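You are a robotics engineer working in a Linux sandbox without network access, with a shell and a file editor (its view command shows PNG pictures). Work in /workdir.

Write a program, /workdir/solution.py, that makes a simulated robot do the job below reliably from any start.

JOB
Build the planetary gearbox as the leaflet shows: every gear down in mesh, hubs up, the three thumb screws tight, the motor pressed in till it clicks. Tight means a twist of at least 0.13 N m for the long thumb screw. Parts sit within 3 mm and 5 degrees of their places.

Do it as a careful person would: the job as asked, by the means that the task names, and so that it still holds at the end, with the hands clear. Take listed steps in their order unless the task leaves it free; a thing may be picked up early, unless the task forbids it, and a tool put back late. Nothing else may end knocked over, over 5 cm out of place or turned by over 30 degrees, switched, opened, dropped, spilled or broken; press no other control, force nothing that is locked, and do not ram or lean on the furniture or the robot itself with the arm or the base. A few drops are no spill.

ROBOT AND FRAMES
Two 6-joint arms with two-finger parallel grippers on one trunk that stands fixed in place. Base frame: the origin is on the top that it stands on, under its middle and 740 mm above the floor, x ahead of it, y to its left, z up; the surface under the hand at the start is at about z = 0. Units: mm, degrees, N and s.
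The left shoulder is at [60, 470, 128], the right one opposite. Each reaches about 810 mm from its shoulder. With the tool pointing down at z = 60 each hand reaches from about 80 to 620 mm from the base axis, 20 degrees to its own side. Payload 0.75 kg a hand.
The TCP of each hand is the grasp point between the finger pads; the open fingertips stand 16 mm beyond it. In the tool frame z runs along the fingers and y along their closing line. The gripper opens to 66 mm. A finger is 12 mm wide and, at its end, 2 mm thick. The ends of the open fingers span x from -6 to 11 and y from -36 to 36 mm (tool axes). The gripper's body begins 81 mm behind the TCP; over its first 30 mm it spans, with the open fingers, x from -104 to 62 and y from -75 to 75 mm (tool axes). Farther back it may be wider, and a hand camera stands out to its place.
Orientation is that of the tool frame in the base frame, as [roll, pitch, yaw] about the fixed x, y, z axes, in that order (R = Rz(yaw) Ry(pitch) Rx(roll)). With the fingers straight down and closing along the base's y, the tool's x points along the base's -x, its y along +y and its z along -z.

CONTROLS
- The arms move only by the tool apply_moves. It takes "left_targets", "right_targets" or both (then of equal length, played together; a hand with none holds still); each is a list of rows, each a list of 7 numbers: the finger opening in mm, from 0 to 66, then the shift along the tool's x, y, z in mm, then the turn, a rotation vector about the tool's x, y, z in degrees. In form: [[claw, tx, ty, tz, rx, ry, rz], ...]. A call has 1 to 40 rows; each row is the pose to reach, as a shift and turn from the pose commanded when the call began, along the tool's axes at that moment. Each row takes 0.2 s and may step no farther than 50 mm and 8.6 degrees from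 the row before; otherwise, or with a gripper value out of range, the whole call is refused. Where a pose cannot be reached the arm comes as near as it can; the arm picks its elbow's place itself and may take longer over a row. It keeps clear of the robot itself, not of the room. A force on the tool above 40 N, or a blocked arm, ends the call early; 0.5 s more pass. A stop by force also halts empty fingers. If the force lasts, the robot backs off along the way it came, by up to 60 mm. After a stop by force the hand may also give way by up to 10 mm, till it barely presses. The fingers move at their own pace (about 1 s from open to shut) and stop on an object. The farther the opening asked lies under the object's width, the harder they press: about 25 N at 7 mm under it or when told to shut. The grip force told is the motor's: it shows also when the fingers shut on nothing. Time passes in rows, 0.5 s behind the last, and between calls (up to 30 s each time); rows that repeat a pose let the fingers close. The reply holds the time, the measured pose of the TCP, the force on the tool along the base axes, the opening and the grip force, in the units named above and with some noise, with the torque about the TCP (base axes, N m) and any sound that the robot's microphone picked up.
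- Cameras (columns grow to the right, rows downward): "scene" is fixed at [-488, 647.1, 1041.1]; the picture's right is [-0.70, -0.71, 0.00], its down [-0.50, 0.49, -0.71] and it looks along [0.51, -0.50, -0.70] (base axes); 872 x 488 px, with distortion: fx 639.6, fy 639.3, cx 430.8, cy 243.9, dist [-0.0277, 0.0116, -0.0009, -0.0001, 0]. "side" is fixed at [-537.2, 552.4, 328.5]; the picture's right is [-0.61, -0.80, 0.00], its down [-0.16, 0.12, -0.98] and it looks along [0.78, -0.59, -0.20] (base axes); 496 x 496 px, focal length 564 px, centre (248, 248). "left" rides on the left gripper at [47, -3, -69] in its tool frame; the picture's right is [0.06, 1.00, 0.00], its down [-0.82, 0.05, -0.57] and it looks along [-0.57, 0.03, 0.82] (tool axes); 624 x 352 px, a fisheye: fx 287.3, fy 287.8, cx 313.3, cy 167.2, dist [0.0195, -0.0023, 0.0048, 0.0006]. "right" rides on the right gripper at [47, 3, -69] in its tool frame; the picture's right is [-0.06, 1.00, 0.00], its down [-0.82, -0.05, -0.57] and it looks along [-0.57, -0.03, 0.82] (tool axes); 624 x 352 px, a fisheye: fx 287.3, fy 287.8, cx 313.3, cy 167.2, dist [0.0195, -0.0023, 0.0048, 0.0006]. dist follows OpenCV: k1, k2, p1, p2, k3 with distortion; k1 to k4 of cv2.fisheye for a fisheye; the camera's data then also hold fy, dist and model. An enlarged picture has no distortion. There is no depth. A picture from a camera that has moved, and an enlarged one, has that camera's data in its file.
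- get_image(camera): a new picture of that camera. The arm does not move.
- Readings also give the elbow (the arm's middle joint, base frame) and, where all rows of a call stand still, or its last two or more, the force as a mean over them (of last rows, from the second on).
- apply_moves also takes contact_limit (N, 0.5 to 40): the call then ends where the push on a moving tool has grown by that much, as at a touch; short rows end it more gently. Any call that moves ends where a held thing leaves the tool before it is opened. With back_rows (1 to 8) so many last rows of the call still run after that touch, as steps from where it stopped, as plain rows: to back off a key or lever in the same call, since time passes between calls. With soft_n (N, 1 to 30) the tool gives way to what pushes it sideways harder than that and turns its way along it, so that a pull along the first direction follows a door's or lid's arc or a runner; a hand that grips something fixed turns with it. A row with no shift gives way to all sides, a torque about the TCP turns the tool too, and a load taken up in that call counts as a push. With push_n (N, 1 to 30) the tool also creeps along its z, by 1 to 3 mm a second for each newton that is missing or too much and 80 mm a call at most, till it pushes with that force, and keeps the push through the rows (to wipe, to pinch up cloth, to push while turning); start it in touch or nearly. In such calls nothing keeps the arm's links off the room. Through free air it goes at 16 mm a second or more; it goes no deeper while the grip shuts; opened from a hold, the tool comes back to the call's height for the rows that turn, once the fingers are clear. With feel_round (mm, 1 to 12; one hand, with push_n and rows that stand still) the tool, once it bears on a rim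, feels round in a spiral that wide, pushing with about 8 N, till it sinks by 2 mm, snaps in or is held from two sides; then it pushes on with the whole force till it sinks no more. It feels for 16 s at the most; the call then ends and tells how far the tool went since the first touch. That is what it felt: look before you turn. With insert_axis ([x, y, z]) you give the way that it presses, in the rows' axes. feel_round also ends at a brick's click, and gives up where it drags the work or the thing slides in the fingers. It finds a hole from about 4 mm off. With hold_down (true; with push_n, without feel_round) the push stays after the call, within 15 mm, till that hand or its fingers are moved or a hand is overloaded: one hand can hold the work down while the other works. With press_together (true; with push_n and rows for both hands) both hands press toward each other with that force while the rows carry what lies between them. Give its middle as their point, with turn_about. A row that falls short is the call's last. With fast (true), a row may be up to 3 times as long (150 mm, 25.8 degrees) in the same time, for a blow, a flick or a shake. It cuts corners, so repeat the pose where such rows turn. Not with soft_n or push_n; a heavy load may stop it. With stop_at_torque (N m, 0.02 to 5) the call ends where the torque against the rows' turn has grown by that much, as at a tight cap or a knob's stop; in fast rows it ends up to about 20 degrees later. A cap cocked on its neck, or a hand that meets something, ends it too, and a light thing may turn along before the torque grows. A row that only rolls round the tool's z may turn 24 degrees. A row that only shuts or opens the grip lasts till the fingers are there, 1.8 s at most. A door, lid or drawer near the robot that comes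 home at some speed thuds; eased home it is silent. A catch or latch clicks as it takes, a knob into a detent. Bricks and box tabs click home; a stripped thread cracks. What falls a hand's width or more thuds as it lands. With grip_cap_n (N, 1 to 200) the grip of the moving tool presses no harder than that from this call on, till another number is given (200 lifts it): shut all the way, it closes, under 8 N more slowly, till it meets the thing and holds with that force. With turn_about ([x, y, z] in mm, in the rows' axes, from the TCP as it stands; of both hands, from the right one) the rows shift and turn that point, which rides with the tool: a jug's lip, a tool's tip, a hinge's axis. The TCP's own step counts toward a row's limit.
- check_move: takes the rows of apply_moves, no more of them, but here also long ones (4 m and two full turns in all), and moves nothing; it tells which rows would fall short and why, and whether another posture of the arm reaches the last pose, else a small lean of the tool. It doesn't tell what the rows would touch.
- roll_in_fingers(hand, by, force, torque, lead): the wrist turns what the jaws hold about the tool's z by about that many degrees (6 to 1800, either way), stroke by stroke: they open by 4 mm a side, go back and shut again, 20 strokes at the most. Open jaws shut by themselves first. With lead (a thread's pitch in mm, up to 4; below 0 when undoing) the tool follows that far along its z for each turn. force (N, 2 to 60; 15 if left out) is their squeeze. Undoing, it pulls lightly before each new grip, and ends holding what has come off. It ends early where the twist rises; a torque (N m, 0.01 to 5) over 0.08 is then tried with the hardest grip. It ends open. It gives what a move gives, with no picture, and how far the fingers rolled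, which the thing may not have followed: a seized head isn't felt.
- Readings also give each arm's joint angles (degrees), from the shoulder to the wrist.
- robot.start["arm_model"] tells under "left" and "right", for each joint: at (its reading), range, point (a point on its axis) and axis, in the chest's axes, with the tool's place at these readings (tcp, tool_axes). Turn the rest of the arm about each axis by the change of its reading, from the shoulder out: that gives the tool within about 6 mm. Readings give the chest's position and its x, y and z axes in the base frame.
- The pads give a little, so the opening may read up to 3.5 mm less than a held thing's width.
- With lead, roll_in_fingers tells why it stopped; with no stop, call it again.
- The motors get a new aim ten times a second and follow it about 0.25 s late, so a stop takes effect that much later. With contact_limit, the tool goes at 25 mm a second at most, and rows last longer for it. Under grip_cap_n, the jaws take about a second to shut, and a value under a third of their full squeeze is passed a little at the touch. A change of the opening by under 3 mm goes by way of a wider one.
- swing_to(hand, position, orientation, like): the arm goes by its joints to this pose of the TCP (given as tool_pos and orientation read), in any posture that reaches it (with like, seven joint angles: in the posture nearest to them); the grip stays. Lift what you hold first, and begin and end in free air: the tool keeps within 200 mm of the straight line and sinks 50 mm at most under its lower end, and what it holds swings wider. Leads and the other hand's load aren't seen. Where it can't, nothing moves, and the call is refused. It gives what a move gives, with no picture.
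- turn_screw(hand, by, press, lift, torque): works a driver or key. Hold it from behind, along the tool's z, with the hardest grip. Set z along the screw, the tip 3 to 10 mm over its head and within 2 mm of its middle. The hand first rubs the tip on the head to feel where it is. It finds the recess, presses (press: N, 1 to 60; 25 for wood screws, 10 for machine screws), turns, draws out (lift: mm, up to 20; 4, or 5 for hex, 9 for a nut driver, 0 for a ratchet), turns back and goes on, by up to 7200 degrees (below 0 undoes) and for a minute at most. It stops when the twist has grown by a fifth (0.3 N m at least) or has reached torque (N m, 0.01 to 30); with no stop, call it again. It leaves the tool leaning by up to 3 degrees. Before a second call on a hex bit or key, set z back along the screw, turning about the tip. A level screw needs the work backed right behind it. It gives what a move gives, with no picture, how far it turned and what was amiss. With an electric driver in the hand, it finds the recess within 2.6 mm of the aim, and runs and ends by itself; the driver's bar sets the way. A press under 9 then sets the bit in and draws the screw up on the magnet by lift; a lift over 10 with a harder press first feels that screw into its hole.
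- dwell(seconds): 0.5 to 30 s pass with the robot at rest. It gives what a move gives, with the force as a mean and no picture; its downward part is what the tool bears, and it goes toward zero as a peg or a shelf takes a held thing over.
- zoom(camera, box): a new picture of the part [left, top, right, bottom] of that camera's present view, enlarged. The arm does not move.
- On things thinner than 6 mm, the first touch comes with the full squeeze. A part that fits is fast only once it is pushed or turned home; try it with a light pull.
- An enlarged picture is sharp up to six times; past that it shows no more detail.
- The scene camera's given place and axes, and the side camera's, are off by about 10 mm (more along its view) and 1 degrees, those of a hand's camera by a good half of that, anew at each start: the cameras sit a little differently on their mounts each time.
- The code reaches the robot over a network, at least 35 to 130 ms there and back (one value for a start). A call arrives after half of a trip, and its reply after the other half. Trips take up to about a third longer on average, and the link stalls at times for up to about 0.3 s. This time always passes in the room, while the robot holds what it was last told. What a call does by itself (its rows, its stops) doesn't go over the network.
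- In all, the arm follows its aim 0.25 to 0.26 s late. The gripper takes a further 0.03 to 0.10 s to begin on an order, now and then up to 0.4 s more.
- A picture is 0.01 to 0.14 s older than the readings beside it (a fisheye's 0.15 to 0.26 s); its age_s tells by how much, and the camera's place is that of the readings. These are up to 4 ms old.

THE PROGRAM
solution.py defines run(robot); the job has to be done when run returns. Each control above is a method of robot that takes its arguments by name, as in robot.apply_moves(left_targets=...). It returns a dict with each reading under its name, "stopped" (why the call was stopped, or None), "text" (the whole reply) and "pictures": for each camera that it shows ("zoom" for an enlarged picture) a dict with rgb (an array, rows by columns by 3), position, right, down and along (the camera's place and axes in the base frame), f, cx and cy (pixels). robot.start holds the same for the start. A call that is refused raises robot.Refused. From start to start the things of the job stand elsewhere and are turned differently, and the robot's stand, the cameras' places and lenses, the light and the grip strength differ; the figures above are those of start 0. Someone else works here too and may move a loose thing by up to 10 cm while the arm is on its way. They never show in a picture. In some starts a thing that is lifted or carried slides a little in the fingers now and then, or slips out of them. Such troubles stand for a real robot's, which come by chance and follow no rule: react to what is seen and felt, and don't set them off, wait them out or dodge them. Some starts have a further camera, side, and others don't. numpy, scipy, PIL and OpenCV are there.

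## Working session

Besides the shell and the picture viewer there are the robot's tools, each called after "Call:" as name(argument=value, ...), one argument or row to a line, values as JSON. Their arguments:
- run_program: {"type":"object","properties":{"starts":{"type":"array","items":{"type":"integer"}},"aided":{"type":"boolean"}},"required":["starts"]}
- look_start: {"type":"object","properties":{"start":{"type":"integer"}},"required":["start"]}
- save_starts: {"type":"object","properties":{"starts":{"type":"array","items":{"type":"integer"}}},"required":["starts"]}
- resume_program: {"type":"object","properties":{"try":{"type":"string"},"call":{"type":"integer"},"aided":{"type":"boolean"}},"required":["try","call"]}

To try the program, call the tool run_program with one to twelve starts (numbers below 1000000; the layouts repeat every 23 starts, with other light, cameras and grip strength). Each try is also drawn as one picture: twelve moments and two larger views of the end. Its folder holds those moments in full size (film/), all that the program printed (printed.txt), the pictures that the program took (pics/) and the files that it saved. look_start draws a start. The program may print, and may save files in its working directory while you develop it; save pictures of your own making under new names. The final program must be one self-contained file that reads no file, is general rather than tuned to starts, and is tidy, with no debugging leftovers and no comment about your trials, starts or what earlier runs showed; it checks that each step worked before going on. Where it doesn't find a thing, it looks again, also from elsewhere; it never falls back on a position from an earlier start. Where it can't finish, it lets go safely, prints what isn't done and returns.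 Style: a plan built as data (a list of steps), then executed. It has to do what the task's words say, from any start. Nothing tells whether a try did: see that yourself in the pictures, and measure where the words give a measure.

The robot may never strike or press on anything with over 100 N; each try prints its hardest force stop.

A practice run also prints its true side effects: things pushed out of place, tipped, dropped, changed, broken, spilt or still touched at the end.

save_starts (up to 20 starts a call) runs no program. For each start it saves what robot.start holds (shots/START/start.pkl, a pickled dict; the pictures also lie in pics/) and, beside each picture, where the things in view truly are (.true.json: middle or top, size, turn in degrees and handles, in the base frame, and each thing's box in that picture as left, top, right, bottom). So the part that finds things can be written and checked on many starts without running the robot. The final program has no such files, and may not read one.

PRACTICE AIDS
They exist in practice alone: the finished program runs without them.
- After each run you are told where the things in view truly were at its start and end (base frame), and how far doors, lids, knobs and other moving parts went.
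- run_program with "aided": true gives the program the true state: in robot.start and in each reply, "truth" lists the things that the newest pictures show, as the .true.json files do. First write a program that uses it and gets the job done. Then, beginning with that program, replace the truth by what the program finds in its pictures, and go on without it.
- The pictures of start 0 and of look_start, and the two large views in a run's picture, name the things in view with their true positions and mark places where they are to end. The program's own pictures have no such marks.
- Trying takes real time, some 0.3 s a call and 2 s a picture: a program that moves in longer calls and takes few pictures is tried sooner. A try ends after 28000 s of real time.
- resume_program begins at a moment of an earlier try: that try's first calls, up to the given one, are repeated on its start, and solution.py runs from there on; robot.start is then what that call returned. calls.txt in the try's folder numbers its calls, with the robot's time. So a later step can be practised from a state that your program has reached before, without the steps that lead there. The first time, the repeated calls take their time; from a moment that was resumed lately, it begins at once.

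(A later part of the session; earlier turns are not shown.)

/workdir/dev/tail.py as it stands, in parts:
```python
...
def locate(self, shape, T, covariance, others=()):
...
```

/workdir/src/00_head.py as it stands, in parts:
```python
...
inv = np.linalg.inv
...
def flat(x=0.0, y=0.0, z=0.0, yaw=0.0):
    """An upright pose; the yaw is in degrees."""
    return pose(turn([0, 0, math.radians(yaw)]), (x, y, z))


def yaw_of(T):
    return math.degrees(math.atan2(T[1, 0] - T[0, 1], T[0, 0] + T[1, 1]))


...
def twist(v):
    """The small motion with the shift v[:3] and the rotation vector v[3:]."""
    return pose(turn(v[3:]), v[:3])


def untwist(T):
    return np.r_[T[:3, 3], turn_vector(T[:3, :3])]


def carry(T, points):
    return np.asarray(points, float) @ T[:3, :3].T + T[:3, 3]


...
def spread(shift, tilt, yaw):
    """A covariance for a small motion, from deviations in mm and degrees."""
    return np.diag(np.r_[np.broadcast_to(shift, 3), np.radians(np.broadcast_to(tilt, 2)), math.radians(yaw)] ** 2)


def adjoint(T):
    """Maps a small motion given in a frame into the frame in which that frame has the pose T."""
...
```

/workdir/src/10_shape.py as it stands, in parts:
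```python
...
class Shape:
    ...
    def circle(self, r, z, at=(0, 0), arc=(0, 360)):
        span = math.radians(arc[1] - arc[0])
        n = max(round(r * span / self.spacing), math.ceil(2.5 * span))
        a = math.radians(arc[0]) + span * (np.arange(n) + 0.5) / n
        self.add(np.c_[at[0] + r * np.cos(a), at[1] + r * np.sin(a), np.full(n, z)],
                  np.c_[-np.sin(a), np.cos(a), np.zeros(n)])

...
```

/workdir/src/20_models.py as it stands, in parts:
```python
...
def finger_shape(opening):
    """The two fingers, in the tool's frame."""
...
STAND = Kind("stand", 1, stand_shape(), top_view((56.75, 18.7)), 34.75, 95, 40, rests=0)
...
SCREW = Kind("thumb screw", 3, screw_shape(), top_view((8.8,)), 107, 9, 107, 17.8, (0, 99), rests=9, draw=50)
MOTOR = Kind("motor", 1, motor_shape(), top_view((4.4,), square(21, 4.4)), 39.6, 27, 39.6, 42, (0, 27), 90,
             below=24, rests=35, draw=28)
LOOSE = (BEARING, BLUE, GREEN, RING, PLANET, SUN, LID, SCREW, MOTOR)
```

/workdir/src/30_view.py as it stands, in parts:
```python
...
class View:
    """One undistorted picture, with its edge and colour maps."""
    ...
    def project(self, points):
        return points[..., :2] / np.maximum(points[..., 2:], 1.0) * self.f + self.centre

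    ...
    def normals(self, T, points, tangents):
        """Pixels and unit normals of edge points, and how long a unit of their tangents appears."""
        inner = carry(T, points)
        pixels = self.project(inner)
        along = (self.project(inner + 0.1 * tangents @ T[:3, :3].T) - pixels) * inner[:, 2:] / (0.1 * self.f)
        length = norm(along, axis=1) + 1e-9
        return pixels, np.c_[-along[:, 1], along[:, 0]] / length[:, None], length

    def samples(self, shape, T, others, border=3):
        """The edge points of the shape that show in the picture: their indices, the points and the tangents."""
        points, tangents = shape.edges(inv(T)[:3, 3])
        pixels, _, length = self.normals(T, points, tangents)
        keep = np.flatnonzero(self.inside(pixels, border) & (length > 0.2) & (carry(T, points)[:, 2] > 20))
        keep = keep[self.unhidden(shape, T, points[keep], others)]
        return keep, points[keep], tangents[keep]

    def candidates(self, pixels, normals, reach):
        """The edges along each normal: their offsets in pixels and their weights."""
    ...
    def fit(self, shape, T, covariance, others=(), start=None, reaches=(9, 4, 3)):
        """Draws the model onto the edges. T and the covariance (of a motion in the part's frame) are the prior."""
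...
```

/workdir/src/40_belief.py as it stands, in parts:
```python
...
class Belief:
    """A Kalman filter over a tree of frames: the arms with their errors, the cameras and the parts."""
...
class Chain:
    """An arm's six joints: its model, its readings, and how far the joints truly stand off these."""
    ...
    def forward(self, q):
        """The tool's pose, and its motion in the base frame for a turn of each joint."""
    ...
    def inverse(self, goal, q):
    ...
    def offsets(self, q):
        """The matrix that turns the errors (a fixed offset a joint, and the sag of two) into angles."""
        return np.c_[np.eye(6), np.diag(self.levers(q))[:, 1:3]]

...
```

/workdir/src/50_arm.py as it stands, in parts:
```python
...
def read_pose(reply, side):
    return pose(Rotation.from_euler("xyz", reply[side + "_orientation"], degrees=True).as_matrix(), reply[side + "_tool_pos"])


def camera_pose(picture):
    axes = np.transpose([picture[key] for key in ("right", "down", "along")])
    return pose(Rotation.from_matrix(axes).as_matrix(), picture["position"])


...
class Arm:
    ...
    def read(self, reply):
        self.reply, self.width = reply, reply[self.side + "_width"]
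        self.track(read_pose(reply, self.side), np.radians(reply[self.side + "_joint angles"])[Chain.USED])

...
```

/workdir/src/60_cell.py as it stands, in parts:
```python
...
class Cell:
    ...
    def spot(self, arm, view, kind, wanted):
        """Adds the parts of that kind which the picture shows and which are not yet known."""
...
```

```bash
cd /workdir; cat > dev/eng.py <<'E'
import pickle,glob,sys,time,json,os,types
for f in sorted(glob.glob('/workdir/src/[0-5]*.py')): exec(open(f).read())
np.set_printoptions(precision=2,suppress=True,linewidth=200)
campose=camera_pose
KINDS={k.name:k for k in (STAND,*LOOSE)}
def overlay(v,items,sc=1.5,gam=.7):
    im=cv2.resize((255*(v.rgb/v.rgb.max())**gam).astype('uint8')[...,::-1],None,fx=sc,fy=sc,interpolation=cv2.INTER_CUBIC)
    for shape,T,others in items:
        _,P,t=v.samples(shape,T,others)
        if len(P)<2: continue
        px,n,_=v.normals(T,P,t); off,w=v.candidates(px,n,3); g=(w*np.exp(-.5*off**2)).max(1)
        for p,gg in zip((px+.5)*sc-.5,g): cv2.circle(im,(int(p[0]*8),int(p[1]*8)),8,(0,255,0) if gg>.35 else (255,0,255),-1,cv2.LINE_AA,3)
    return im
def sheet(ims,name,cols=3):
    h=max(i.shape[0] for i in ims); w=max(i.shape[1] for i in ims)
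    ims=[cv2.copyMakeBorder(i,0,h-i.shape[0],0,w-i.shape[1],cv2.BORDER_CONSTANT) for i in ims]
    while len(ims)%cols: ims.append(np.zeros_like(ims[0]))
    cv2.imwrite(name,np.vstack([np.hstack(ims[i:i+cols]) for i in range(0,len(ims),cols)]))
def calls(run):
    """call number -> (name, arguments, reply)"""
    f=open(run+'/calls.pkl','rb'); _,n,start=pickle.load(f); out={n:('start',{},start)}
    while True:
        try: c=pickle.load(f)
        except (EOFError,pickle.UnpicklingError): return out
        if not isinstance(c[2],str): n+=1; out[n]=c
def pic(c):
    p=dict(next(iter(c[2]['pictures'].values()))); p['rgb']=cv2.imdecode(p['rgb'],1); return p
E
cat > /tmp/a.py <<'E'
exec(open('/workdir/dev/eng.py').read())
MM,M0=pickle.load(open('dev/mounts.pkl','rb'))
for st in (3,4,5,6):
  for L in 'LR':
    T=inv(MM[st,L]); out=[]
    for w in (30,48,66,15):
        p=pickle.load(open(f'runs/008_start{st}/finger{L}{w}.pkl','rb')); v=View(p)
        f=v.locate(finger_shape(p['width']),T,spread(4,.3,.3)); out.append(f"{p['width']} {f.score:.2f} {untwist(MM[st,L]@f.T)[:3]}")
    print(st,L,' | '.join(out))
E
python3 /tmp/a.py; sed -n 40,70p dev/finger.py
```

```text
3 L 30.0 0.89 [ 0.1  -0.02  0.97] | 48.0 0.90 [ 0.16 -0.01  0.87] | 66.0 0.91 [ 0.19 -0.    0.82] | 15.0 0.83 [-0.09 -0.02  1.36]
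3 R 30.0 0.78 [-0.07 -0.72  0.25] | 48.0 0.87 [ 0.   -0.71  0.08] | 66.0 0.89 [ 0.02 -0.72  0.02] | 15.0 0.81 [-0.22 -0.74  0.62]
4 L 30.0 0.83 [ 0.53 -0.22  1.26] | 47.9 0.84 [ 0.65 -0.22  0.99] | 66.1 0.87 [ 0.51 -0.2   1.38] | 14.8 0.79 [ 1.08 -0.26 -0.18]
4 R 30.0 0.81 [ 0.12 -1.1  -0.14] | 47.9 0.83 [ 0.24 -1.09 -0.4 ] | 66.1 0.86 [ 0.09 -1.13 -0.04] | 14.8 0.79 [ 0.7  -1.04 -1.56]
5 L 29.9 0.84 [-0.16 -0.68 -0.59] | 47.9 0.87 [-0.18 -0.67 -0.52] | 66.0 0.89 [-0.23 -0.63 -0.35] | 15.0 0.81 [-0.31 -0.64 -0.14]
5 R 29.9 0.81 [-0.8   0.03 -0.92] | 47.9 0.82 [-0.85  0.05 -0.74] | 66.0 0.83 [-0.93  0.05 -0.54] | 15.0 0.78 [-0.95  0.03 -0.53]
6 L 29.9 0.89 [ 0.23 -0.54 -0.92] | 48.1 0.90 [ 0.01 -0.5  -0.36] | 66.0 0.88 [ 0.11 -0.49 -0.56] | 15.1 0.86 [-0.25 -0.48  0.21]
6 R 29.9 0.80 [ 0.12 -0.67 -1.27] | 48.1 0.80 [-0.06 -0.72 -0.81] | 66.0 0.81 [ 0.05 -0.71 -1.05] | 15.1 0.79 [-0.45 -0.77 -0.04]
    H=np.zeros((n+6*len(groups),)*2); g=np.zeros(len(H)); H[:n,:n]=np.eye(n)/.3**2; sc=[]
    for j,G in enumerate(groups):
        T=G[3]; sl=slice(n+6*j,n+6*j+6); K=inv(spread([.7,.7,.5] if (G[0],G[1])!=(5,'L') else 5,[.1,.4],.6)); H[sl,sl]+=K; g[sl]-=K@untwist(inv(G[4])@T)
        for v,w in G[2]:
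            s=fingers(d,w); idx,Pp,t=v.samples(s,T,()); px,nn,_=v.normals(T,Pp,t); off,wt=v.candidates(px,nn,9); J=v.slopes(T,Pp,nn)
            Jd=np.array([(((fingers({**d,k:d[k]+1e-5},w).points[idx]-Pp)/1e-5)*J[:,:3]).sum(1) for k in keys]).T
            near=wt*np.exp(-.5*(off/width)**2); tot=near.sum(1); tr_=1/(tot+.15)/width**2
            A=np.zeros((len(Pp),len(H))); A[:,:n]=Jd; A[:,sl]=J; H+=A.T@(A*(tr_*tot)[:,None]); g+=A.T@(tr_*(near*off).sum(1)); sc.append((wt*np.exp(-.5*off**2)).max(1).mean())
    dx=np.linalg.solve(H,g)
    for i,k in enumerate(keys): d[k]+=dx[i]
    for j,G in enumerate(groups): G[3]=G[3]@twist(dx[n+6*j:n+6*j+6])
print({k:round(float(v),3) for k,v in d.items()}); print(np.array(sc))
for G in groups:
    e=untwist(inv(G[4])@G[3]); e0=untwist(inv(M0[G[0],G[1]])@inv(G[3])); print(G[0],G[1],e[:3],np.degrees(e[3:]),'mount',e0[:3],np.degrees(e0[3:]))
sheet([overlay(v,[(fingers(d,w),G[3],())],sc=1) for G in (groups[1],groups[2]) for v,w in G[2]],'view/m1.png')
```

```bash
cd /workdir; cat > dev/bundle.py <<'E'
"""Raw stand fits of some tries -> residuals of arm models."""
exec(open('/workdir/dev/eng.py').read())
from scipy.optimize import least_squares
def gather(run):
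    if os.path.exists(run+'/raw.pkl'): return pickle.load(open(run+'/raw.pkl','rb'))
    C=calls(run); V=pickle.load(open(run+'/views.pkl','rb')); start=pickle.load(open(run+'/calls.pkl','rb'))[2]
    ch={s:Chain(Belief(),start,s) for s in('left','right')}; M={s:inv(read_pose(start,s))@camera_pose(start['pictures'][s]) for s in ch}
    out=[]
    for r in V:
        p=pic(C[r['call']]); s=r['side']; n=r['call']
        while s+'_joint angles' not in C[n][2]: n-=1
        q=ch[s].inverse(camera_pose(p)@inv(M[s]),np.radians(C[n][2][s+'_joint angles'])[Chain.USED])
        if not r['fits'] and abs(r['width']-66)>2 and r['call']<12:
            f=View(p).locate(finger_shape(round(r['width'])),inv(M[s]),spread(5,.6,.6)); out.append(dict(side=s,kind='fingers',T=f.T,q=q,call=r['call']))
        for o in r['fits']:
            if o['kind']=='stand' and o['seen']:
                others=[(KINDS[k].shape if k!='other' else finger_shape(round(r['width'])),T,m) for k,T,m in o['others'] if k!='other' or m==1.5]
                f=View(p).fit(STAND.shape,o['T'],spread(2,1,1),others); out.append(dict(side=s,kind='stand',T=f.T,q=q,call=r['call'],held=r['held'],H=f.information,n=f.count,place=o['stand']))
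    pickle.dump((start,M,out),open(run+'/raw.pkl','wb')); return start,M,out
def solve(run,fing=(.05,.05,.05),base=(.5,.15),play=(.25,.08,.25),show=True,links=0):
    start,M,obs=gather(run); ch={s:Chain(Belief(),start,s) for s in M}
    st=[o for o in obs if o['kind']=='stand']; S0=st[-1]['place']; S0=flat(*S0[:2,3],0,yaw_of(S0))
    sd=np.r_[np.radians([1.5,.5,.5,3,2.5,3,.4,.6]),[5]*3,np.radians([.6]*3),[base[0]]*3,np.radians([base[1],base[1],.01]),fing,np.radians([.05]*3)]; n=len(sd)
    def res(x,split=False):
        S=S0@twist(x[2*n:]*[25,25,.3,1e-3,1e-3,.1]); R=[]; W=[]
        for o in obs:
            e=x[(0 if o['side']=='left' else n):][:n]*sd; c=ch[o['side']]; cam=M[o['side']]@twist(e[8:14])
            if o['kind']=='fingers':
                d=untwist(inv(inv(cam)@twist(e[20:26]))@o['T']); R.append(d); W.append(d/np.r_[.15,.1,.3,np.radians([.3,.3,.2])]); continue
            tool=twist(e[14:20])@c.forward(o['q']+c.offsets(o['q'])@e[:8])[0]
            d=untwist(inv(tool)@S@inv(o['T'])@inv(cam)); R.append(d); W.append(d/np.r_[[play[0]]*3,np.radians([play[1],play[1],play[2]])]/1.2)
        return R if split else np.r_[np.ravel(W),x]
    f=least_squares(res,np.zeros(2*n+6),method='lm'); R=np.array(res(f.x,True))*[1,1,1,57.3,57.3,57.3]
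    k=np.array([o['kind']=='stand' for o in obs])
    print(run,'cost %.1f'%(2*f.cost),'dof',6*len(obs),'rms',np.sqrt((R[k]**2).mean(0)),'fing',(f.x[:n]*sd)[20:23],(f.x[n:2*n]*sd)[20:23])
    if show:
        for o,r in zip(obs,R): print('  ',o['call'],o['side'][0],o['kind'],o.get('held') or '',r)
        for j in (0,n): e=f.x[j:j+n]*sd; print('   q',np.degrees(e[:8]),'base',e[14:17],np.degrees(e[17:20]))
if __name__=='__main__':
    for r in sys.argv[1:]: solve(r)
E
cat > /tmp/a.py <<'E'
__name__='x'
exec(open('/workdir/dev/bundle.py').read())
runs=[f'runs/011_start{s}' for s in (0,1,4,7)]
solve(runs[0]); 
for kw in ({},dict(fing=(1,1,1)),dict(base=(3,.5)),dict(base=(3,.5),fing=(1,1,1))):
    print(kw)
    for r in runs: solve(r,show=False,**kw)
E
python3 /tmp/a.py
```

```text
runs/011_start0 cost 432.5 dof 78 rms [0.65 0.76 0.9  0.27 0.35 0.12] fing [-0.   -0.03 -0.03] [ 0.01  0.02 -0.  ]
   3 l fingers  [-0.04 -0.06 -0.55 -0.14 -0.14  0.04]
   5 l fingers  [ 0.   -0.07 -0.63 -0.15 -0.1  -0.01]
   8 r fingers  [ 0.02  0.06 -0.03 -0.17 -0.29 -0.07]
   10 r fingers  [ 0.08  0.04 -0.1  -0.12 -0.22  0.08]
   12 l stand  [-1.61 -1.51 -2.57 -0.5   0.89 -0.3 ]
   14 l stand  [ 0.37  0.37  0.46  0.2  -0.3   0.04]
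   16 l stand  [ 0.45 -0.59  0.44 -0.2  -0.04 -0.01]
   18 l stand  [ 0.21  1.13  0.21  0.44 -0.42  0.18]
   20 l stand  [ 0.38 -0.54  0.33  0.02 -0.16  0.03]
   37 r stand  [-0.06  0.9  -0.3   0.25  0.09 -0.02]
   39 r stand  [ 0.81  0.15  0.2   0.04 -0.05 -0.03]
   41 r stand  [-0.23 -0.05 -0.08 -0.15 -0.11  0.03]
   43 r stand  [-0.13 -0.11  0.07 -0.17  0.01  0.02]
   q [-0.22 -0.16 -0.26  2.19 -3.01  6.47 -0.21  1.39] base [ 0.   -0.14  1.  ] [ 0.51  0.2  -0.  ]
   q [-0.21  0.12  0.46 -2.12  0.48  0.04 -0.14  0.14] base [-0.    0.14  0.16] [-0.18 -0.02  0.  ]
{}
runs/011_start0 cost 432.5 dof 78 rms [0.65 0.76 0.9  0.27 0.35 0.12] fing [-0.   -0.03 -0.03] [ 0.01  0.02 -0.  ]
runs/011_start1 cost 254.7 dof 78 rms [0.52 0.62 0.46 0.27 0.24 0.08] fing [-0.   -0.03 -0.03] [-0.02 -0.01 -0.  ]
runs/011_start4 cost 306.1 dof 78 rms [0.48 0.72 0.55 0.31 0.25 0.09] fing [ 0.01 -0.03 -0.03] [-0.   -0.03  0.  ]
runs/011_start7 cost 274.3 dof 78 rms [0.5  0.75 0.38 0.26 0.26 0.06] fing [-0.02 -0.04 -0.02] [-0.02  0.02 -0.  ]
{'fing': (1, 1, 1)}
runs/011_start0 cost 360.7 dof 78 rms [0.29 0.66 0.84 0.25 0.35 0.1 ] fing [-0.02 -0.28 -4.55] [ 0.26  0.75 -0.41]
runs/011_start1 cost 197.6 dof 78 rms [0.18 0.53 0.41 0.25 0.24 0.08] fing [-0.06 -0.45 -3.73] [-0.72 -0.35 -0.4 ]
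runs/011_start4 cost 247.7 dof 78 rms [0.27 0.62 0.45 0.29 0.24 0.09] fing [ 0.24 -0.49 -3.42] [-0.   -1.03  0.04]
runs/011_start7 cost 212.9 dof 78 rms [0.23 0.66 0.34 0.23 0.25 0.06] fing [-0.73 -0.91 -2.69] [-0.84  0.68 -0.38]
{'base': (3, 0.5)}
runs/011_start0 cost 379.1 dof 78 rms [0.46 0.55 0.94 0.28 0.34 0.12] fing [-0.01 -0.02 -0.02] [ 0.01  0.02 -0.  ]
runs/011_start1 cost 217.1 dof 78 rms [0.38 0.47 0.49 0.28 0.23 0.11] fing [-0.   -0.02 -0.02] [-0.02 -0.01 -0.  ]
runs/011_start4 cost 238.4 dof 78 rms [0.36 0.53 0.46 0.3  0.23 0.14] fing [ 0.   -0.03 -0.02] [ 0.   -0.02  0.  ]
runs/011_start7 cost 240.4 dof 78 rms [0.41 0.63 0.4  0.27 0.24 0.13] fing [-0.03 -0.03 -0.01] [-0.02  0.01 -0.  ]
{'base': (3, 0.5), 'fing': (1, 1, 1)}
runs/011_start0 cost 344.4 dof 78 rms [0.25 0.54 0.88 0.26 0.35 0.1 ] fing [-0.16 -0.27 -3.44] [ 0.26  0.73 -0.25]
runs/011_start1 cost 186.1 dof 78 rms [0.18 0.47 0.41 0.25 0.23 0.1 ] fing [-0.15 -0.53 -2.94] [-0.69 -0.28 -0.19]
runs/011_start4 cost 203.6 dof 78 rms [0.15 0.52 0.36 0.26 0.23 0.11] fing [-0.08 -0.84 -2.66] [ 0.06 -0.68  0.02]
runs/011_start7 cost 197.5 dof 78 rms [0.24 0.58 0.3  0.24 0.24 0.08] fing [-1.  -0.8 -2.2] [-0.85  0.55 -0.31]
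```

```bash
cd /workdir; cat > /tmp/a.py <<'E'
__name__='x'
exec(open('/workdir/dev/bundle.py').read())
for s in (1,4,7): solve(f'runs/011_start{s}',base=(3,.5),fing=(1,1,1))
E
python3 /tmp/a.py | grep -v fingers; cat dev/cal2.py | cut -c1-220 | head -60
```

```text
runs/011_start1 cost 186.1 dof 78 rms [0.18 0.47 0.41 0.25 0.23 0.1 ] fing [-0.15 -0.53 -2.94] [-0.69 -0.28 -0.19]
   12 l stand  [-0.37 -0.55 -1.07 -0.59  0.61 -0.05]
   14 l stand  [-0.17  0.83 -0.17  0.22 -0.14 -0.04]
   16 l stand  [ 0.1   0.3   0.21  0.01 -0.13 -0.04]
   18 l stand  [ 0.19  0.22  0.49  0.39 -0.19  0.22]
   20 l stand  [ 0.22 -0.88  0.29 -0.04 -0.15 -0.09]
   37 r stand  [-0.13  0.27 -0.03  0.08  0.06  0.03]
   39 r stand  [ 0.01 -0.04  0.03  0.03 -0.05 -0.  ]
   41 r stand  [-0.   -0.23 -0.02 -0.07 -0.07 -0.14]
   43 r stand  [ 0.07 -0.03 -0.01 -0.08  0.04  0.09]
   q [ 0.44  0.55  0.71 -0.61  0.84  1.41 -0.29  0.34] base [0.06 1.22 4.77] [-0.05 -0.13 -0.  ]
   q [ 0.58 -0.29  0.12  1.83 -0.24 -2.09 -0.18  0.21] base [-0.01 -1.22  1.83] [-0.17  0.26  0.  ]
runs/011_start4 cost 203.6 dof 78 rms [0.15 0.52 0.36 0.26 0.23 0.11] fing [-0.08 -0.84 -2.66] [ 0.06 -0.68  0.02]
   12 l stand  [-0.18 -0.69 -0.96 -0.58  0.6   0.01]
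   14 l stand  [-0.22  0.81  0.12  0.26 -0.2  -0.11]
   16 l stand  [ 0.01  0.41  0.06  0.01 -0.13 -0.06]
   18 l stand  [ 0.04  0.3   0.33  0.37 -0.16  0.23]
   20 l stand  [ 0.32 -0.92  0.2  -0.04 -0.11 -0.1 ]
   37 r stand  [ 0.   -0.14  0.05  0.05  0.04 -0.08]
   39 r stand  [ 0.14 -0.26 -0.2   0.17 -0.1  -0.04]
   41 r stand  [-0.02 -0.02  0.04 -0.01 -0.09 -0.04]
   43 r stand  [-0.12  0.36  0.11 -0.22  0.11  0.17]
   q [-0.65  0.91  0.77  3.32  0.59  2.84 -0.1   0.49] base [0.32 3.86 4.91] [-0.03 -0.96  0.  ]
   q [ 0.58 -0.12  0.04  2.67 -0.68  2.18 -0.07 -0.04] base [-0.23 -3.86  0.72] [-0.03  0.1  -0.  ]
runs/011_start7 cost 197.5 dof 78 rms [0.24 0.58 0.3  0.24 0.24 0.08] fing [-1.  -0.8 -2.2] [-0.85  0.55 -0.31]
   12 l stand  [-0.29 -0.82 -0.71 -0.59  0.62  0.06]
   14 l stand  [-0.35  1.09 -0.24  0.22 -0.1  -0.09]
   16 l stand  [-0.11  0.41  0.21  0.06 -0.2  -0.03]
   18 l stand  [ 0.15  0.16  0.35  0.34 -0.16  0.19]
   20 l stand  [ 0.51 -0.94  0.18 -0.07 -0.16 -0.09]
   37 r stand  [-0.08  0.19 -0.08  0.    0.04  0.02]
   39 r stand  [-0.08 -0.01  0.13  0.03  0.    0.  ]
   41 r stand  [-0.05 -0.13 -0.09  0.01 -0.1  -0.04]
   43 r stand  [ 0.14 -0.   -0.   -0.1   0.    0.01]
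   q [ 1.31  1.05  0.62 -1.79 -0.05 -3.86 -0.31  0.12] base [ 0.1  -0.73  4.44] [-0.01 -0.63 -0.  ]
   q [ 1.5  -0.16  0.29 -2.43  1.26  0.05 -0.08  0.37] base [0.05 0.75 0.34] [-0.12  0.09  0.  ]
exec(open('/workdir/dev/eng.py').read())
import importlib.util
sp=importlib.util.spec_from_file_location('b','dev/base1.py'); b=importlib.util.module_from_spec(sp); sp.loader.exec_module(b)
from scipy.optimize import least_squares
out=pickle.load(open('dev/cal1.pkl','rb'))
mode=sys.argv[1]; MM={}; M0={}
def levers(k,q):
    T,J=k.fk(q,True); c=T[:3,3]-T[:3,2]*110
    Jc=J[:3]+np.cross(J[3:].T,c-T[:3,3]).T
    return -Jc[2]/400
for st in (3,4,5,6):
  start=pickle.load(open(f'shots/{st}/start.pkl','rb'))
  for side,L in (('left','L'),('right','R')):
    k=b.Kin(start,side); rows=[(n,o) for (s,n),o in out.items() if s==st and n[0]==L and o['score']>.44 and n[1]!='p']
    if len(rows)<8: continue
    qs=[k.ik(o['T'],o['q']) for n,o in rows]; c=start['pictures'][side]
    M=inv(pose(b.rot(start[side+'_orientation']),start[side+'_tool_pos']))@campose(c)
    qs=[k.ik(o['read']@inv(M),o['q']) for n,o in rows]; lv=[levers(k,q) for q in qs]
    def res(x,raw=False):
        r=[];R=[]
        for (n,o),q,l in zip(rows,qs,lv):
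            cam=twist(np.r_[x[18:21],np.radians(x[21:24])])@k.fk(q+np.radians(x[:6]+x[6:12]*l))@M@twist(np.r_[x[12:15],np.radians(x[15:18])])
            e=untwist(inv(o['fit'])@inv(cam)@o['W']); C=inv(o['info'])+spread(.15,.04,.15)
            r.append(np.linalg.cholesky(inv(C)).T@e); R.append(np.r_[e[:3],np.degrees(e[3:])])
        if raw: return np.array(R)
        sag=1.5 if 's' in mode else 1e-3
        return np.r_[np.concatenate(r),x[:6]/2,x[6:12]/sag,x[12:15]/4,x[15:18]/.7,x[18:21]/(3 if 'b' in mode else .4),x[21:24]/np.array([.5,.5,.3] if 'b' in mode else [.01,.01,.3])]
    f=least_squares(res,np.zeros(24)); x=f.x; sd=np.sqrt(np.diag(inv(f.jac.T@f.jac)))
    print(st,L,len(rows),'chi',round(2*f.cost/len(rows)/6,2),'rms',res(x,True).std(0),'\n   off',x[:6],'sag',x[7:11],'mount',x[12:18],'base',x[18:] if 'b' in mode else '')
    MM[st,L]=M@twist(np.r_[x[12:15],np.radians(x[15:18])]); M0[st,L]=M
    if 'v' in mode and st==4:
        for (n,o),r in zip(rows,res(x,True)): print(n,r)
print('sd',sd)

pickle.dump((MM,M0),open('dev/mounts.pkl','wb'))
```

```bash
cd /workdir; python3 - <<'E'
p='dev/bundle.py'; s=open(p).read()
s=s.replace("links=0):","skip=(),sag=1e-4):").replace("np.radians([.05]*3)]; n","np.radians([.05]*3),np.radians([sag]*3)]; n")
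s=s.replace("c.forward(o['q']+c.offsets(o['q'])@e[:8])[0]","c.forward(o['q']+c.offsets(o['q'])@e[:8]+np.r_[0,0,0,e[26:29]*o['lev']])[0]")
s=s.replace("    def res(x","""    for o in st:
        c=ch[o['side']]; T,J=c.forward(o['q']); A=adjoint(inv(o['T'])@inv(M[o['side']]))
        o['lev']=-(J[:3]+np.cross(J[3:].T,T[:3,:3]@[10,0,-90]).T)[2,3:]/100
        o['L']=np.linalg.cholesky(inv(inv(o['H'])+spread(.1,.08,.08)+A@spread(*play)@A.T)).T*(o['call'] not in skip)
    def res(x""")
s=s.replace("d=untwist(inv(tool)@S@inv(o['T'])@inv(cam)); R.append(d); W.append(d/np.r_[[play[0]]*3,np.radians([play[1],play[1],play[2]])]/1.2)","d=untwist(inv(o['T'])@inv(cam)@inv(tool)@S); R.append(d); W.append(o['L']@d)")
s=s.replace("k=np.array([o['kind']=='stand' for o in obs])","k=np.array([o['kind']=='stand' and o['call'] not in skip for o in obs])")
s=s.replace("o.get('held') or '',r)","o.get('held') or '',r,np.sqrt(np.diag(inv(o['H'])))*[1,1,1,57,57,57] if 'H' in o else '')").replace("np.degrees(e[17:20]))","np.degrees(e[17:20]),'sag',np.degrees(e[26:]))")
open(p,'w').write(s)
E
cat > /tmp/a.py <<'E'
__name__='x'
exec(open('/workdir/dev/bundle.py').read())
for s in (1,4): solve(f'runs/011_start{s}',skip=(12,))
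for s in (0,1,4,7): solve(f'runs/011_start{s}',sag=3,show=s==4)
E
python3 /tmp/a.py | grep -v fingers
```

```text
runs/011_start1 cost 26.2 dof 78 rms [0.1  0.25 0.11 0.05 0.08 0.02] fing [ 0.  0. -0.] [-0.02 -0.01 -0.  ]
   12 l stand  [-0.36  0.94  0.24  0.94  0.93  0.02] [0.11 0.11 0.26 0.21 0.22 0.12]
   14 l stand  [-0.09 -0.03  0.22 -0.05  0.04 -0.03] [0.06 0.06 0.12 0.12 0.12 0.07]
   16 l stand  [ 0.04  0.17  0.03 -0.05 -0.04  0.01] [0.06 0.07 0.1  0.11 0.1  0.07]
   18 l stand  [ 0.05  0.07 -0.18  0.07 -0.04  0.01] [0.05 0.07 0.1  0.11 0.09 0.07]
   20 l stand  [-0.05 -0.24 -0.03 -0.01  0.08 -0.01] [0.06 0.12 0.13 0.1  0.09 0.06]
   37 r stand  [ 0.06  0.16  0.09 -0.07  0.09 -0.04] [0.07 0.07 0.13 0.14 0.13 0.08]
   39 r stand  [ 0.05  0.37  0.05  0.01 -0.05  0.03] [0.06 0.08 0.11 0.11 0.11 0.07]
   41 r stand  [-0.01 -0.5  -0.07  0.08 -0.09  0.01] [0.05 0.07 0.11 0.11 0.1  0.06]
   43 r stand  [-0.25 -0.06 -0.04 -0.03  0.15  0.02] [0.04 0.14 0.13 0.12 0.08 0.06]
   q [-0.01 -0.16  0.02 -0.96  2.06  0.47  0.02 -0.08] base [-0.    0.1   0.04] [-0.    0.03  0.  ] sag [ 0. -0. -0.]
   q [-0.14 -0.2  -0.44  1.97  0.43 -2.22 -0.03  0.07] base [ 0.   -0.1   0.06] [ 0.01  0.09 -0.  ] sag [ 0.  0. -0.]
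runs/011_start4 cost 49.9 dof 78 rms [0.43 0.27 0.21 0.07 0.15 0.05] fing [0.01 0.   0.  ] [-0.   -0.03  0.  ]
   12 l stand  [-0.53  0.39  0.83  1.06  0.78 -0.16] [0.11 0.14 0.29 0.25 0.23 0.13]
   14 l stand  [-0.32 -0.05 -0.41 -0.1  -0.06 -0.03] [0.06 0.06 0.12 0.12 0.12 0.07]
   16 l stand  [ 0.14  0.31  0.05 -0.06 -0.07  0.03] [0.06 0.07 0.11 0.11 0.11 0.07]
   18 l stand  [ 0.2  -0.03  0.15  0.04 -0.06 -0.02] [0.05 0.07 0.11 0.11 0.1  0.07]
   20 l stand  [ 0.04 -0.17  0.29  0.    0.13 -0.02] [0.05 0.14 0.13 0.13 0.1  0.06]
   37 r stand  [-0.29 -0.27 -0.13  0.04  0.03  0.09] [0.08 0.07 0.14 0.15 0.14 0.08]
   39 r stand  [ 0.92  0.03  0.2   0.11 -0.14  0.07] [0.06 0.08 0.11 0.11 0.11 0.07]
   41 r stand  [-0.15 -0.22 -0.07  0.04 -0.15 -0.01] [0.05 0.07 0.1  0.11 0.1  0.07]
   43 r stand  [-0.63  0.59  0.12  0.09  0.32 -0.06] [0.05 0.14 0.13 0.13 0.1  0.06]
   q [-1.23 -0.3   0.43  2.29  1.95  1.47  0.34 -0.17] base [0.   0.5  0.04] [-0.08 -0.04  0.  ] sag [ 0. -0.  0.]
   q [-0.52 -0.44  0.03  2.67 -0.33  2.16  0.22 -0.15] base [-0.01 -0.5  -0.02] [ 0.15  0.04 -0.  ] sag [-0.  0. -0.]
runs/011_start0 cost 68.1 dof 78 rms [0.25 0.26 0.38 0.24 0.44 0.09] fing [-0. -0. -0.] [ 0.01  0.01 -0.  ]
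runs/011_start1 cost 42.6 dof 78 rms [0.17 0.18 0.12 0.26 0.3  0.03] fing [-0.  0. -0.] [-0.01 -0.01  0.  ]
runs/011_start4 cost 72.3 dof 78 rms [0.41 0.27 0.22 0.33 0.28 0.05] fing [ 0.01  0.   -0.  ] [-0.   -0.02  0.  ]
   12 l stand  [-0.25  0.23  0.35  0.94  0.7  -0.08] [0.11 0.14 0.29 0.25 0.23 0.13]
   14 l stand  [-0.27 -0.13 -0.39 -0.2  -0.12  0.01] [0.06 0.06 0.12 0.12 0.12 0.07]
   16 l stand  [ 0.19  0.19 -0.04 -0.09 -0.13  0.05] [0.06 0.07 0.11 0.11 0.11 0.07]
   18 l stand  [ 0.18  0.12  0.05 -0.04 -0.14 -0.02] [0.05 0.07 0.11 0.11 0.1  0.07]
   20 l stand  [-0.01 -0.04  0.26  0.02  0.09  0.  ] [0.05 0.14 0.13 0.13 0.1  0.06]
   37 r stand  [-0.3  -0.3  -0.13  0.03  0.03  0.09] [0.08 0.07 0.14 0.15 0.14 0.08]
   39 r stand  [ 0.9  -0.01  0.2   0.11 -0.15  0.07] [0.06 0.08 0.11 0.11 0.11 0.07]
   41 r stand  [-0.12 -0.2  -0.08  0.03 -0.16 -0.01] [0.05 0.07 0.1  0.11 0.1  0.07]
   43 r stand  [-0.62  0.63  0.12  0.1   0.32 -0.06] [0.05 0.14 0.13 0.13 0.1  0.06]
   q [-1.27 -0.45  0.29  2.48  1.83  1.49  0.43  0.36] base [0.01 0.49 0.19] [ 0.01 -0.1   0.  ] sag [-0.01 -0.52  0.03]
   q [-0.45 -0.42  0.03  2.67 -0.31  2.12  0.22 -0.19] base [-0.01 -0.5  -0.02] [ 0.15  0.04 -0.  ] sag [-0.08  0.11  0.04]
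runs/011_start7 cost 67.2 dof 78 rms [0.38 0.21 0.2  0.35 0.21 0.06] fing [-0.01 -0.01 -0.  ] [-0.01  0.01  0.  ]
```

```bash
cd /workdir; cat > /tmp/a.py <<'E'
__name__='x'
exec(open('/workdir/dev/bundle.py').read())
run='runs/011_start1'; start,M,obs=gather(run); C=calls(run); o=[o for o in obs if o['call']==12][0]
v=View(pic(C[12])); T2=o['T']@twist(np.array([-0.36,0.94,0.24,*np.radians([0.94,0.93,0.02])]))
ims=[overlay(v,[(STAND.shape,T,())],sc=3) for T in (o['T'],T2)]
c=(v.project(carry(o['T'],[0,0,20]))*3).astype(int); print(c)
sheet([i[max(0,c[1]-450):c[1]+450,c[0]-450:c[0]+450] for i in ims],'view/m1.png',2)
E
python3 /tmp/a.py
```

```text
[641 655]
```

View /workdir/view/m1.png

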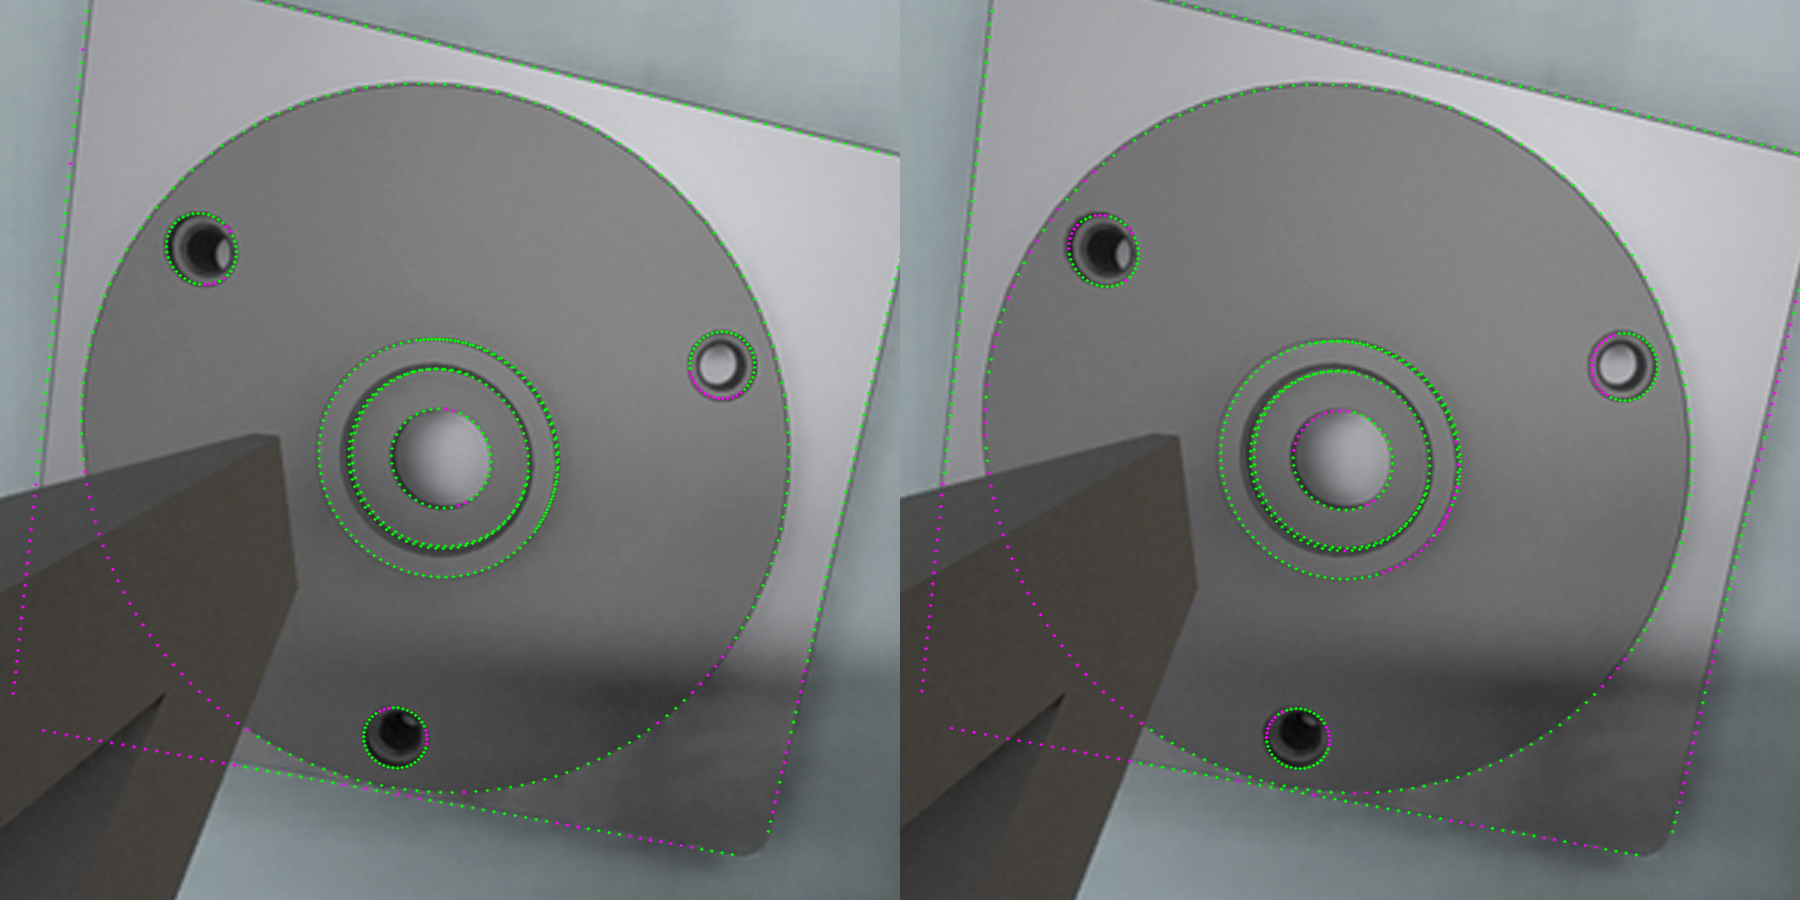

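```bash
cd /workdir; cat > dev/spots.py <<'E'
exec(open('/workdir/dev/eng.py').read())
NAMES={'bearing':'bearing','blue':'blue carrier','green':'green carrier','ring':'ring gear','yellow':'planet gear','sun':'sun gear','lid':'lid','screw':'thumb screw','motor':'motor'}
def truth(start):
    out=[]
    for f in glob.glob(f'/workdir/shots/{start%23}/pics/*.true.json'):
        d=json.load(open(f)); 
        for t in (d if isinstance(d,list) else d['things']):
            k=next((v for n,v in NAMES.items() if n in t['name'].split()),None)
            if k and (k,*t['centre']) not in out: out.append((k,*t['centre']))
    return out
if __name__=='__main__':
  res={k.name:([],[]) for k in LOOSE}
  for run in sys.argv[1:]:
    C=calls(run); V=pickle.load(open(run+'/views.pkl','rb')); tr=truth(int(run.split('start')[1]))
    for r in V:
        p=pic(C[r['call']])
        if abs(p['f']-503)>8 or r['call']<20 or r['camera'][2,3]<250: continue
        v=View(p)
        for k in LOOSE:
            for s,x,y,yaw in v.spot(r['camera'],k.outline,k.rests+k.level,k.count+2):
                t=[a for a in tr if a[0]==k.name]
                if k is SCREW: t=t+[(0,2*t[-1][1]-t[0][1],2*t[-1][2]-t[0][2]),(0,2*t[0][1]-t[-1][1],2*t[0][2]-t[-1][2])]
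                if k is MOTOR: t=[(0,a[1]-5,a[2]-115) for a in tr if a[0]=='lid']
                res[k.name][any(math.hypot(a[1]-x,a[2]-y)<24 for a in t)].append(s)
  for k,(f,t) in res.items(): print(k,'true',np.sort(t)[::-1][::max(1,len(t)//18)],'\n   false',len(f),np.sort(f)[::-1][:10],np.percentile(f,[75,50]))
E
python3 dev/spots.py runs/011_start{0,1,4,7}
```

```text
bearing true [0.49 0.47 0.46 0.44 0.4  0.26 0.24] 
   false 89 [0.47 0.47 0.45 0.44 0.44 0.42 0.41 0.37 0.36 0.36] [0.31 0.28]
blue carrier true [0.62 0.62 0.58 0.56 0.43 0.37 0.33 0.16 0.14 0.13 0.12 0.11 0.11 0.11 0.1  0.09 0.08 0.08 0.08 0.07 0.07 0.07 0.06 0.06 0.05 0.05] 
   false 70 [0.06 0.05 0.04 0.04 0.04 0.04 0.03 0.03 0.02 0.02] [0. 0.]
green carrier true [0.63 0.6  0.56 0.46 0.36 0.34 0.24 0.2  0.17 0.14 0.12 0.12 0.12 0.11 0.09 0.09 0.09 0.08 0.07 0.07 0.07] 
   false 54 [0.14 0.1  0.05 0.05 0.05 0.04 0.02 0.02 0.02 0.02] [0. 0.]
ring gear true [0.64 0.58 0.56 0.56 0.53 0.51 0.5  0.47 0.37 0.27 0.15 0.14 0.11 0.09 0.09 0.08 0.07 0.07 0.06 0.06] 
   false 88 [0.18 0.17 0.16 0.15 0.15 0.14 0.14 0.12 0.11 0.11] [0.06 0.  ]
planet gear true [0.6  0.56 0.54 0.52 0.51 0.5  0.48 0.38 0.2  0.14 0.1  0.08 0.07 0.06 0.04 0.03 0.03 0.02 0.01 0.01] 
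   false 140 [0.08 0.08 0.06 0.05 0.04 0.03 0.   0.   0.   0.  ] [0. 0.]
sun gear true [0.54 0.53 0.51 0.49 0.47 0.47 0.46 0.45 0.28 0.14 0.14 0.12 0.12 0.1  0.1  0.04 0.03 0.03 0.02 0.02 0.02] 
   false 75 [0.16 0.07 0.05 0.05 0.04 0.04 0.04 0.03 0.03 0.02] [0.01 0.  ]
lid true [0.63 0.62 0.61 0.61 0.6  0.59 0.58 0.57 0.55 0.48] 
   false 86 [0.45 0.44 0.44 0.43 0.43 0.43 0.43 0.43 0.42 0.41] [0.37 0.34]
thumb screw true [0.55 0.55 0.54 0.49 0.48 0.47 0.47 0.46 0.46 0.45 0.42 0.38 0.35 0.33 0.31 0.29] 
   false 144 [0.59 0.57 0.53 0.52 0.52 0.51 0.49 0.48 0.47 0.46] [0.38 0.32]
motor true [0.65 0.64 0.56 0.55 0.55 0.54 0.53 0.52 0.51 0.49 0.44 0.37 0.35 0.32 0.29] 
   false 81 [0.57 0.56 0.55 0.55 0.54 0.52 0.52 0.51 0.49 0.48] [0.4  0.35]
```

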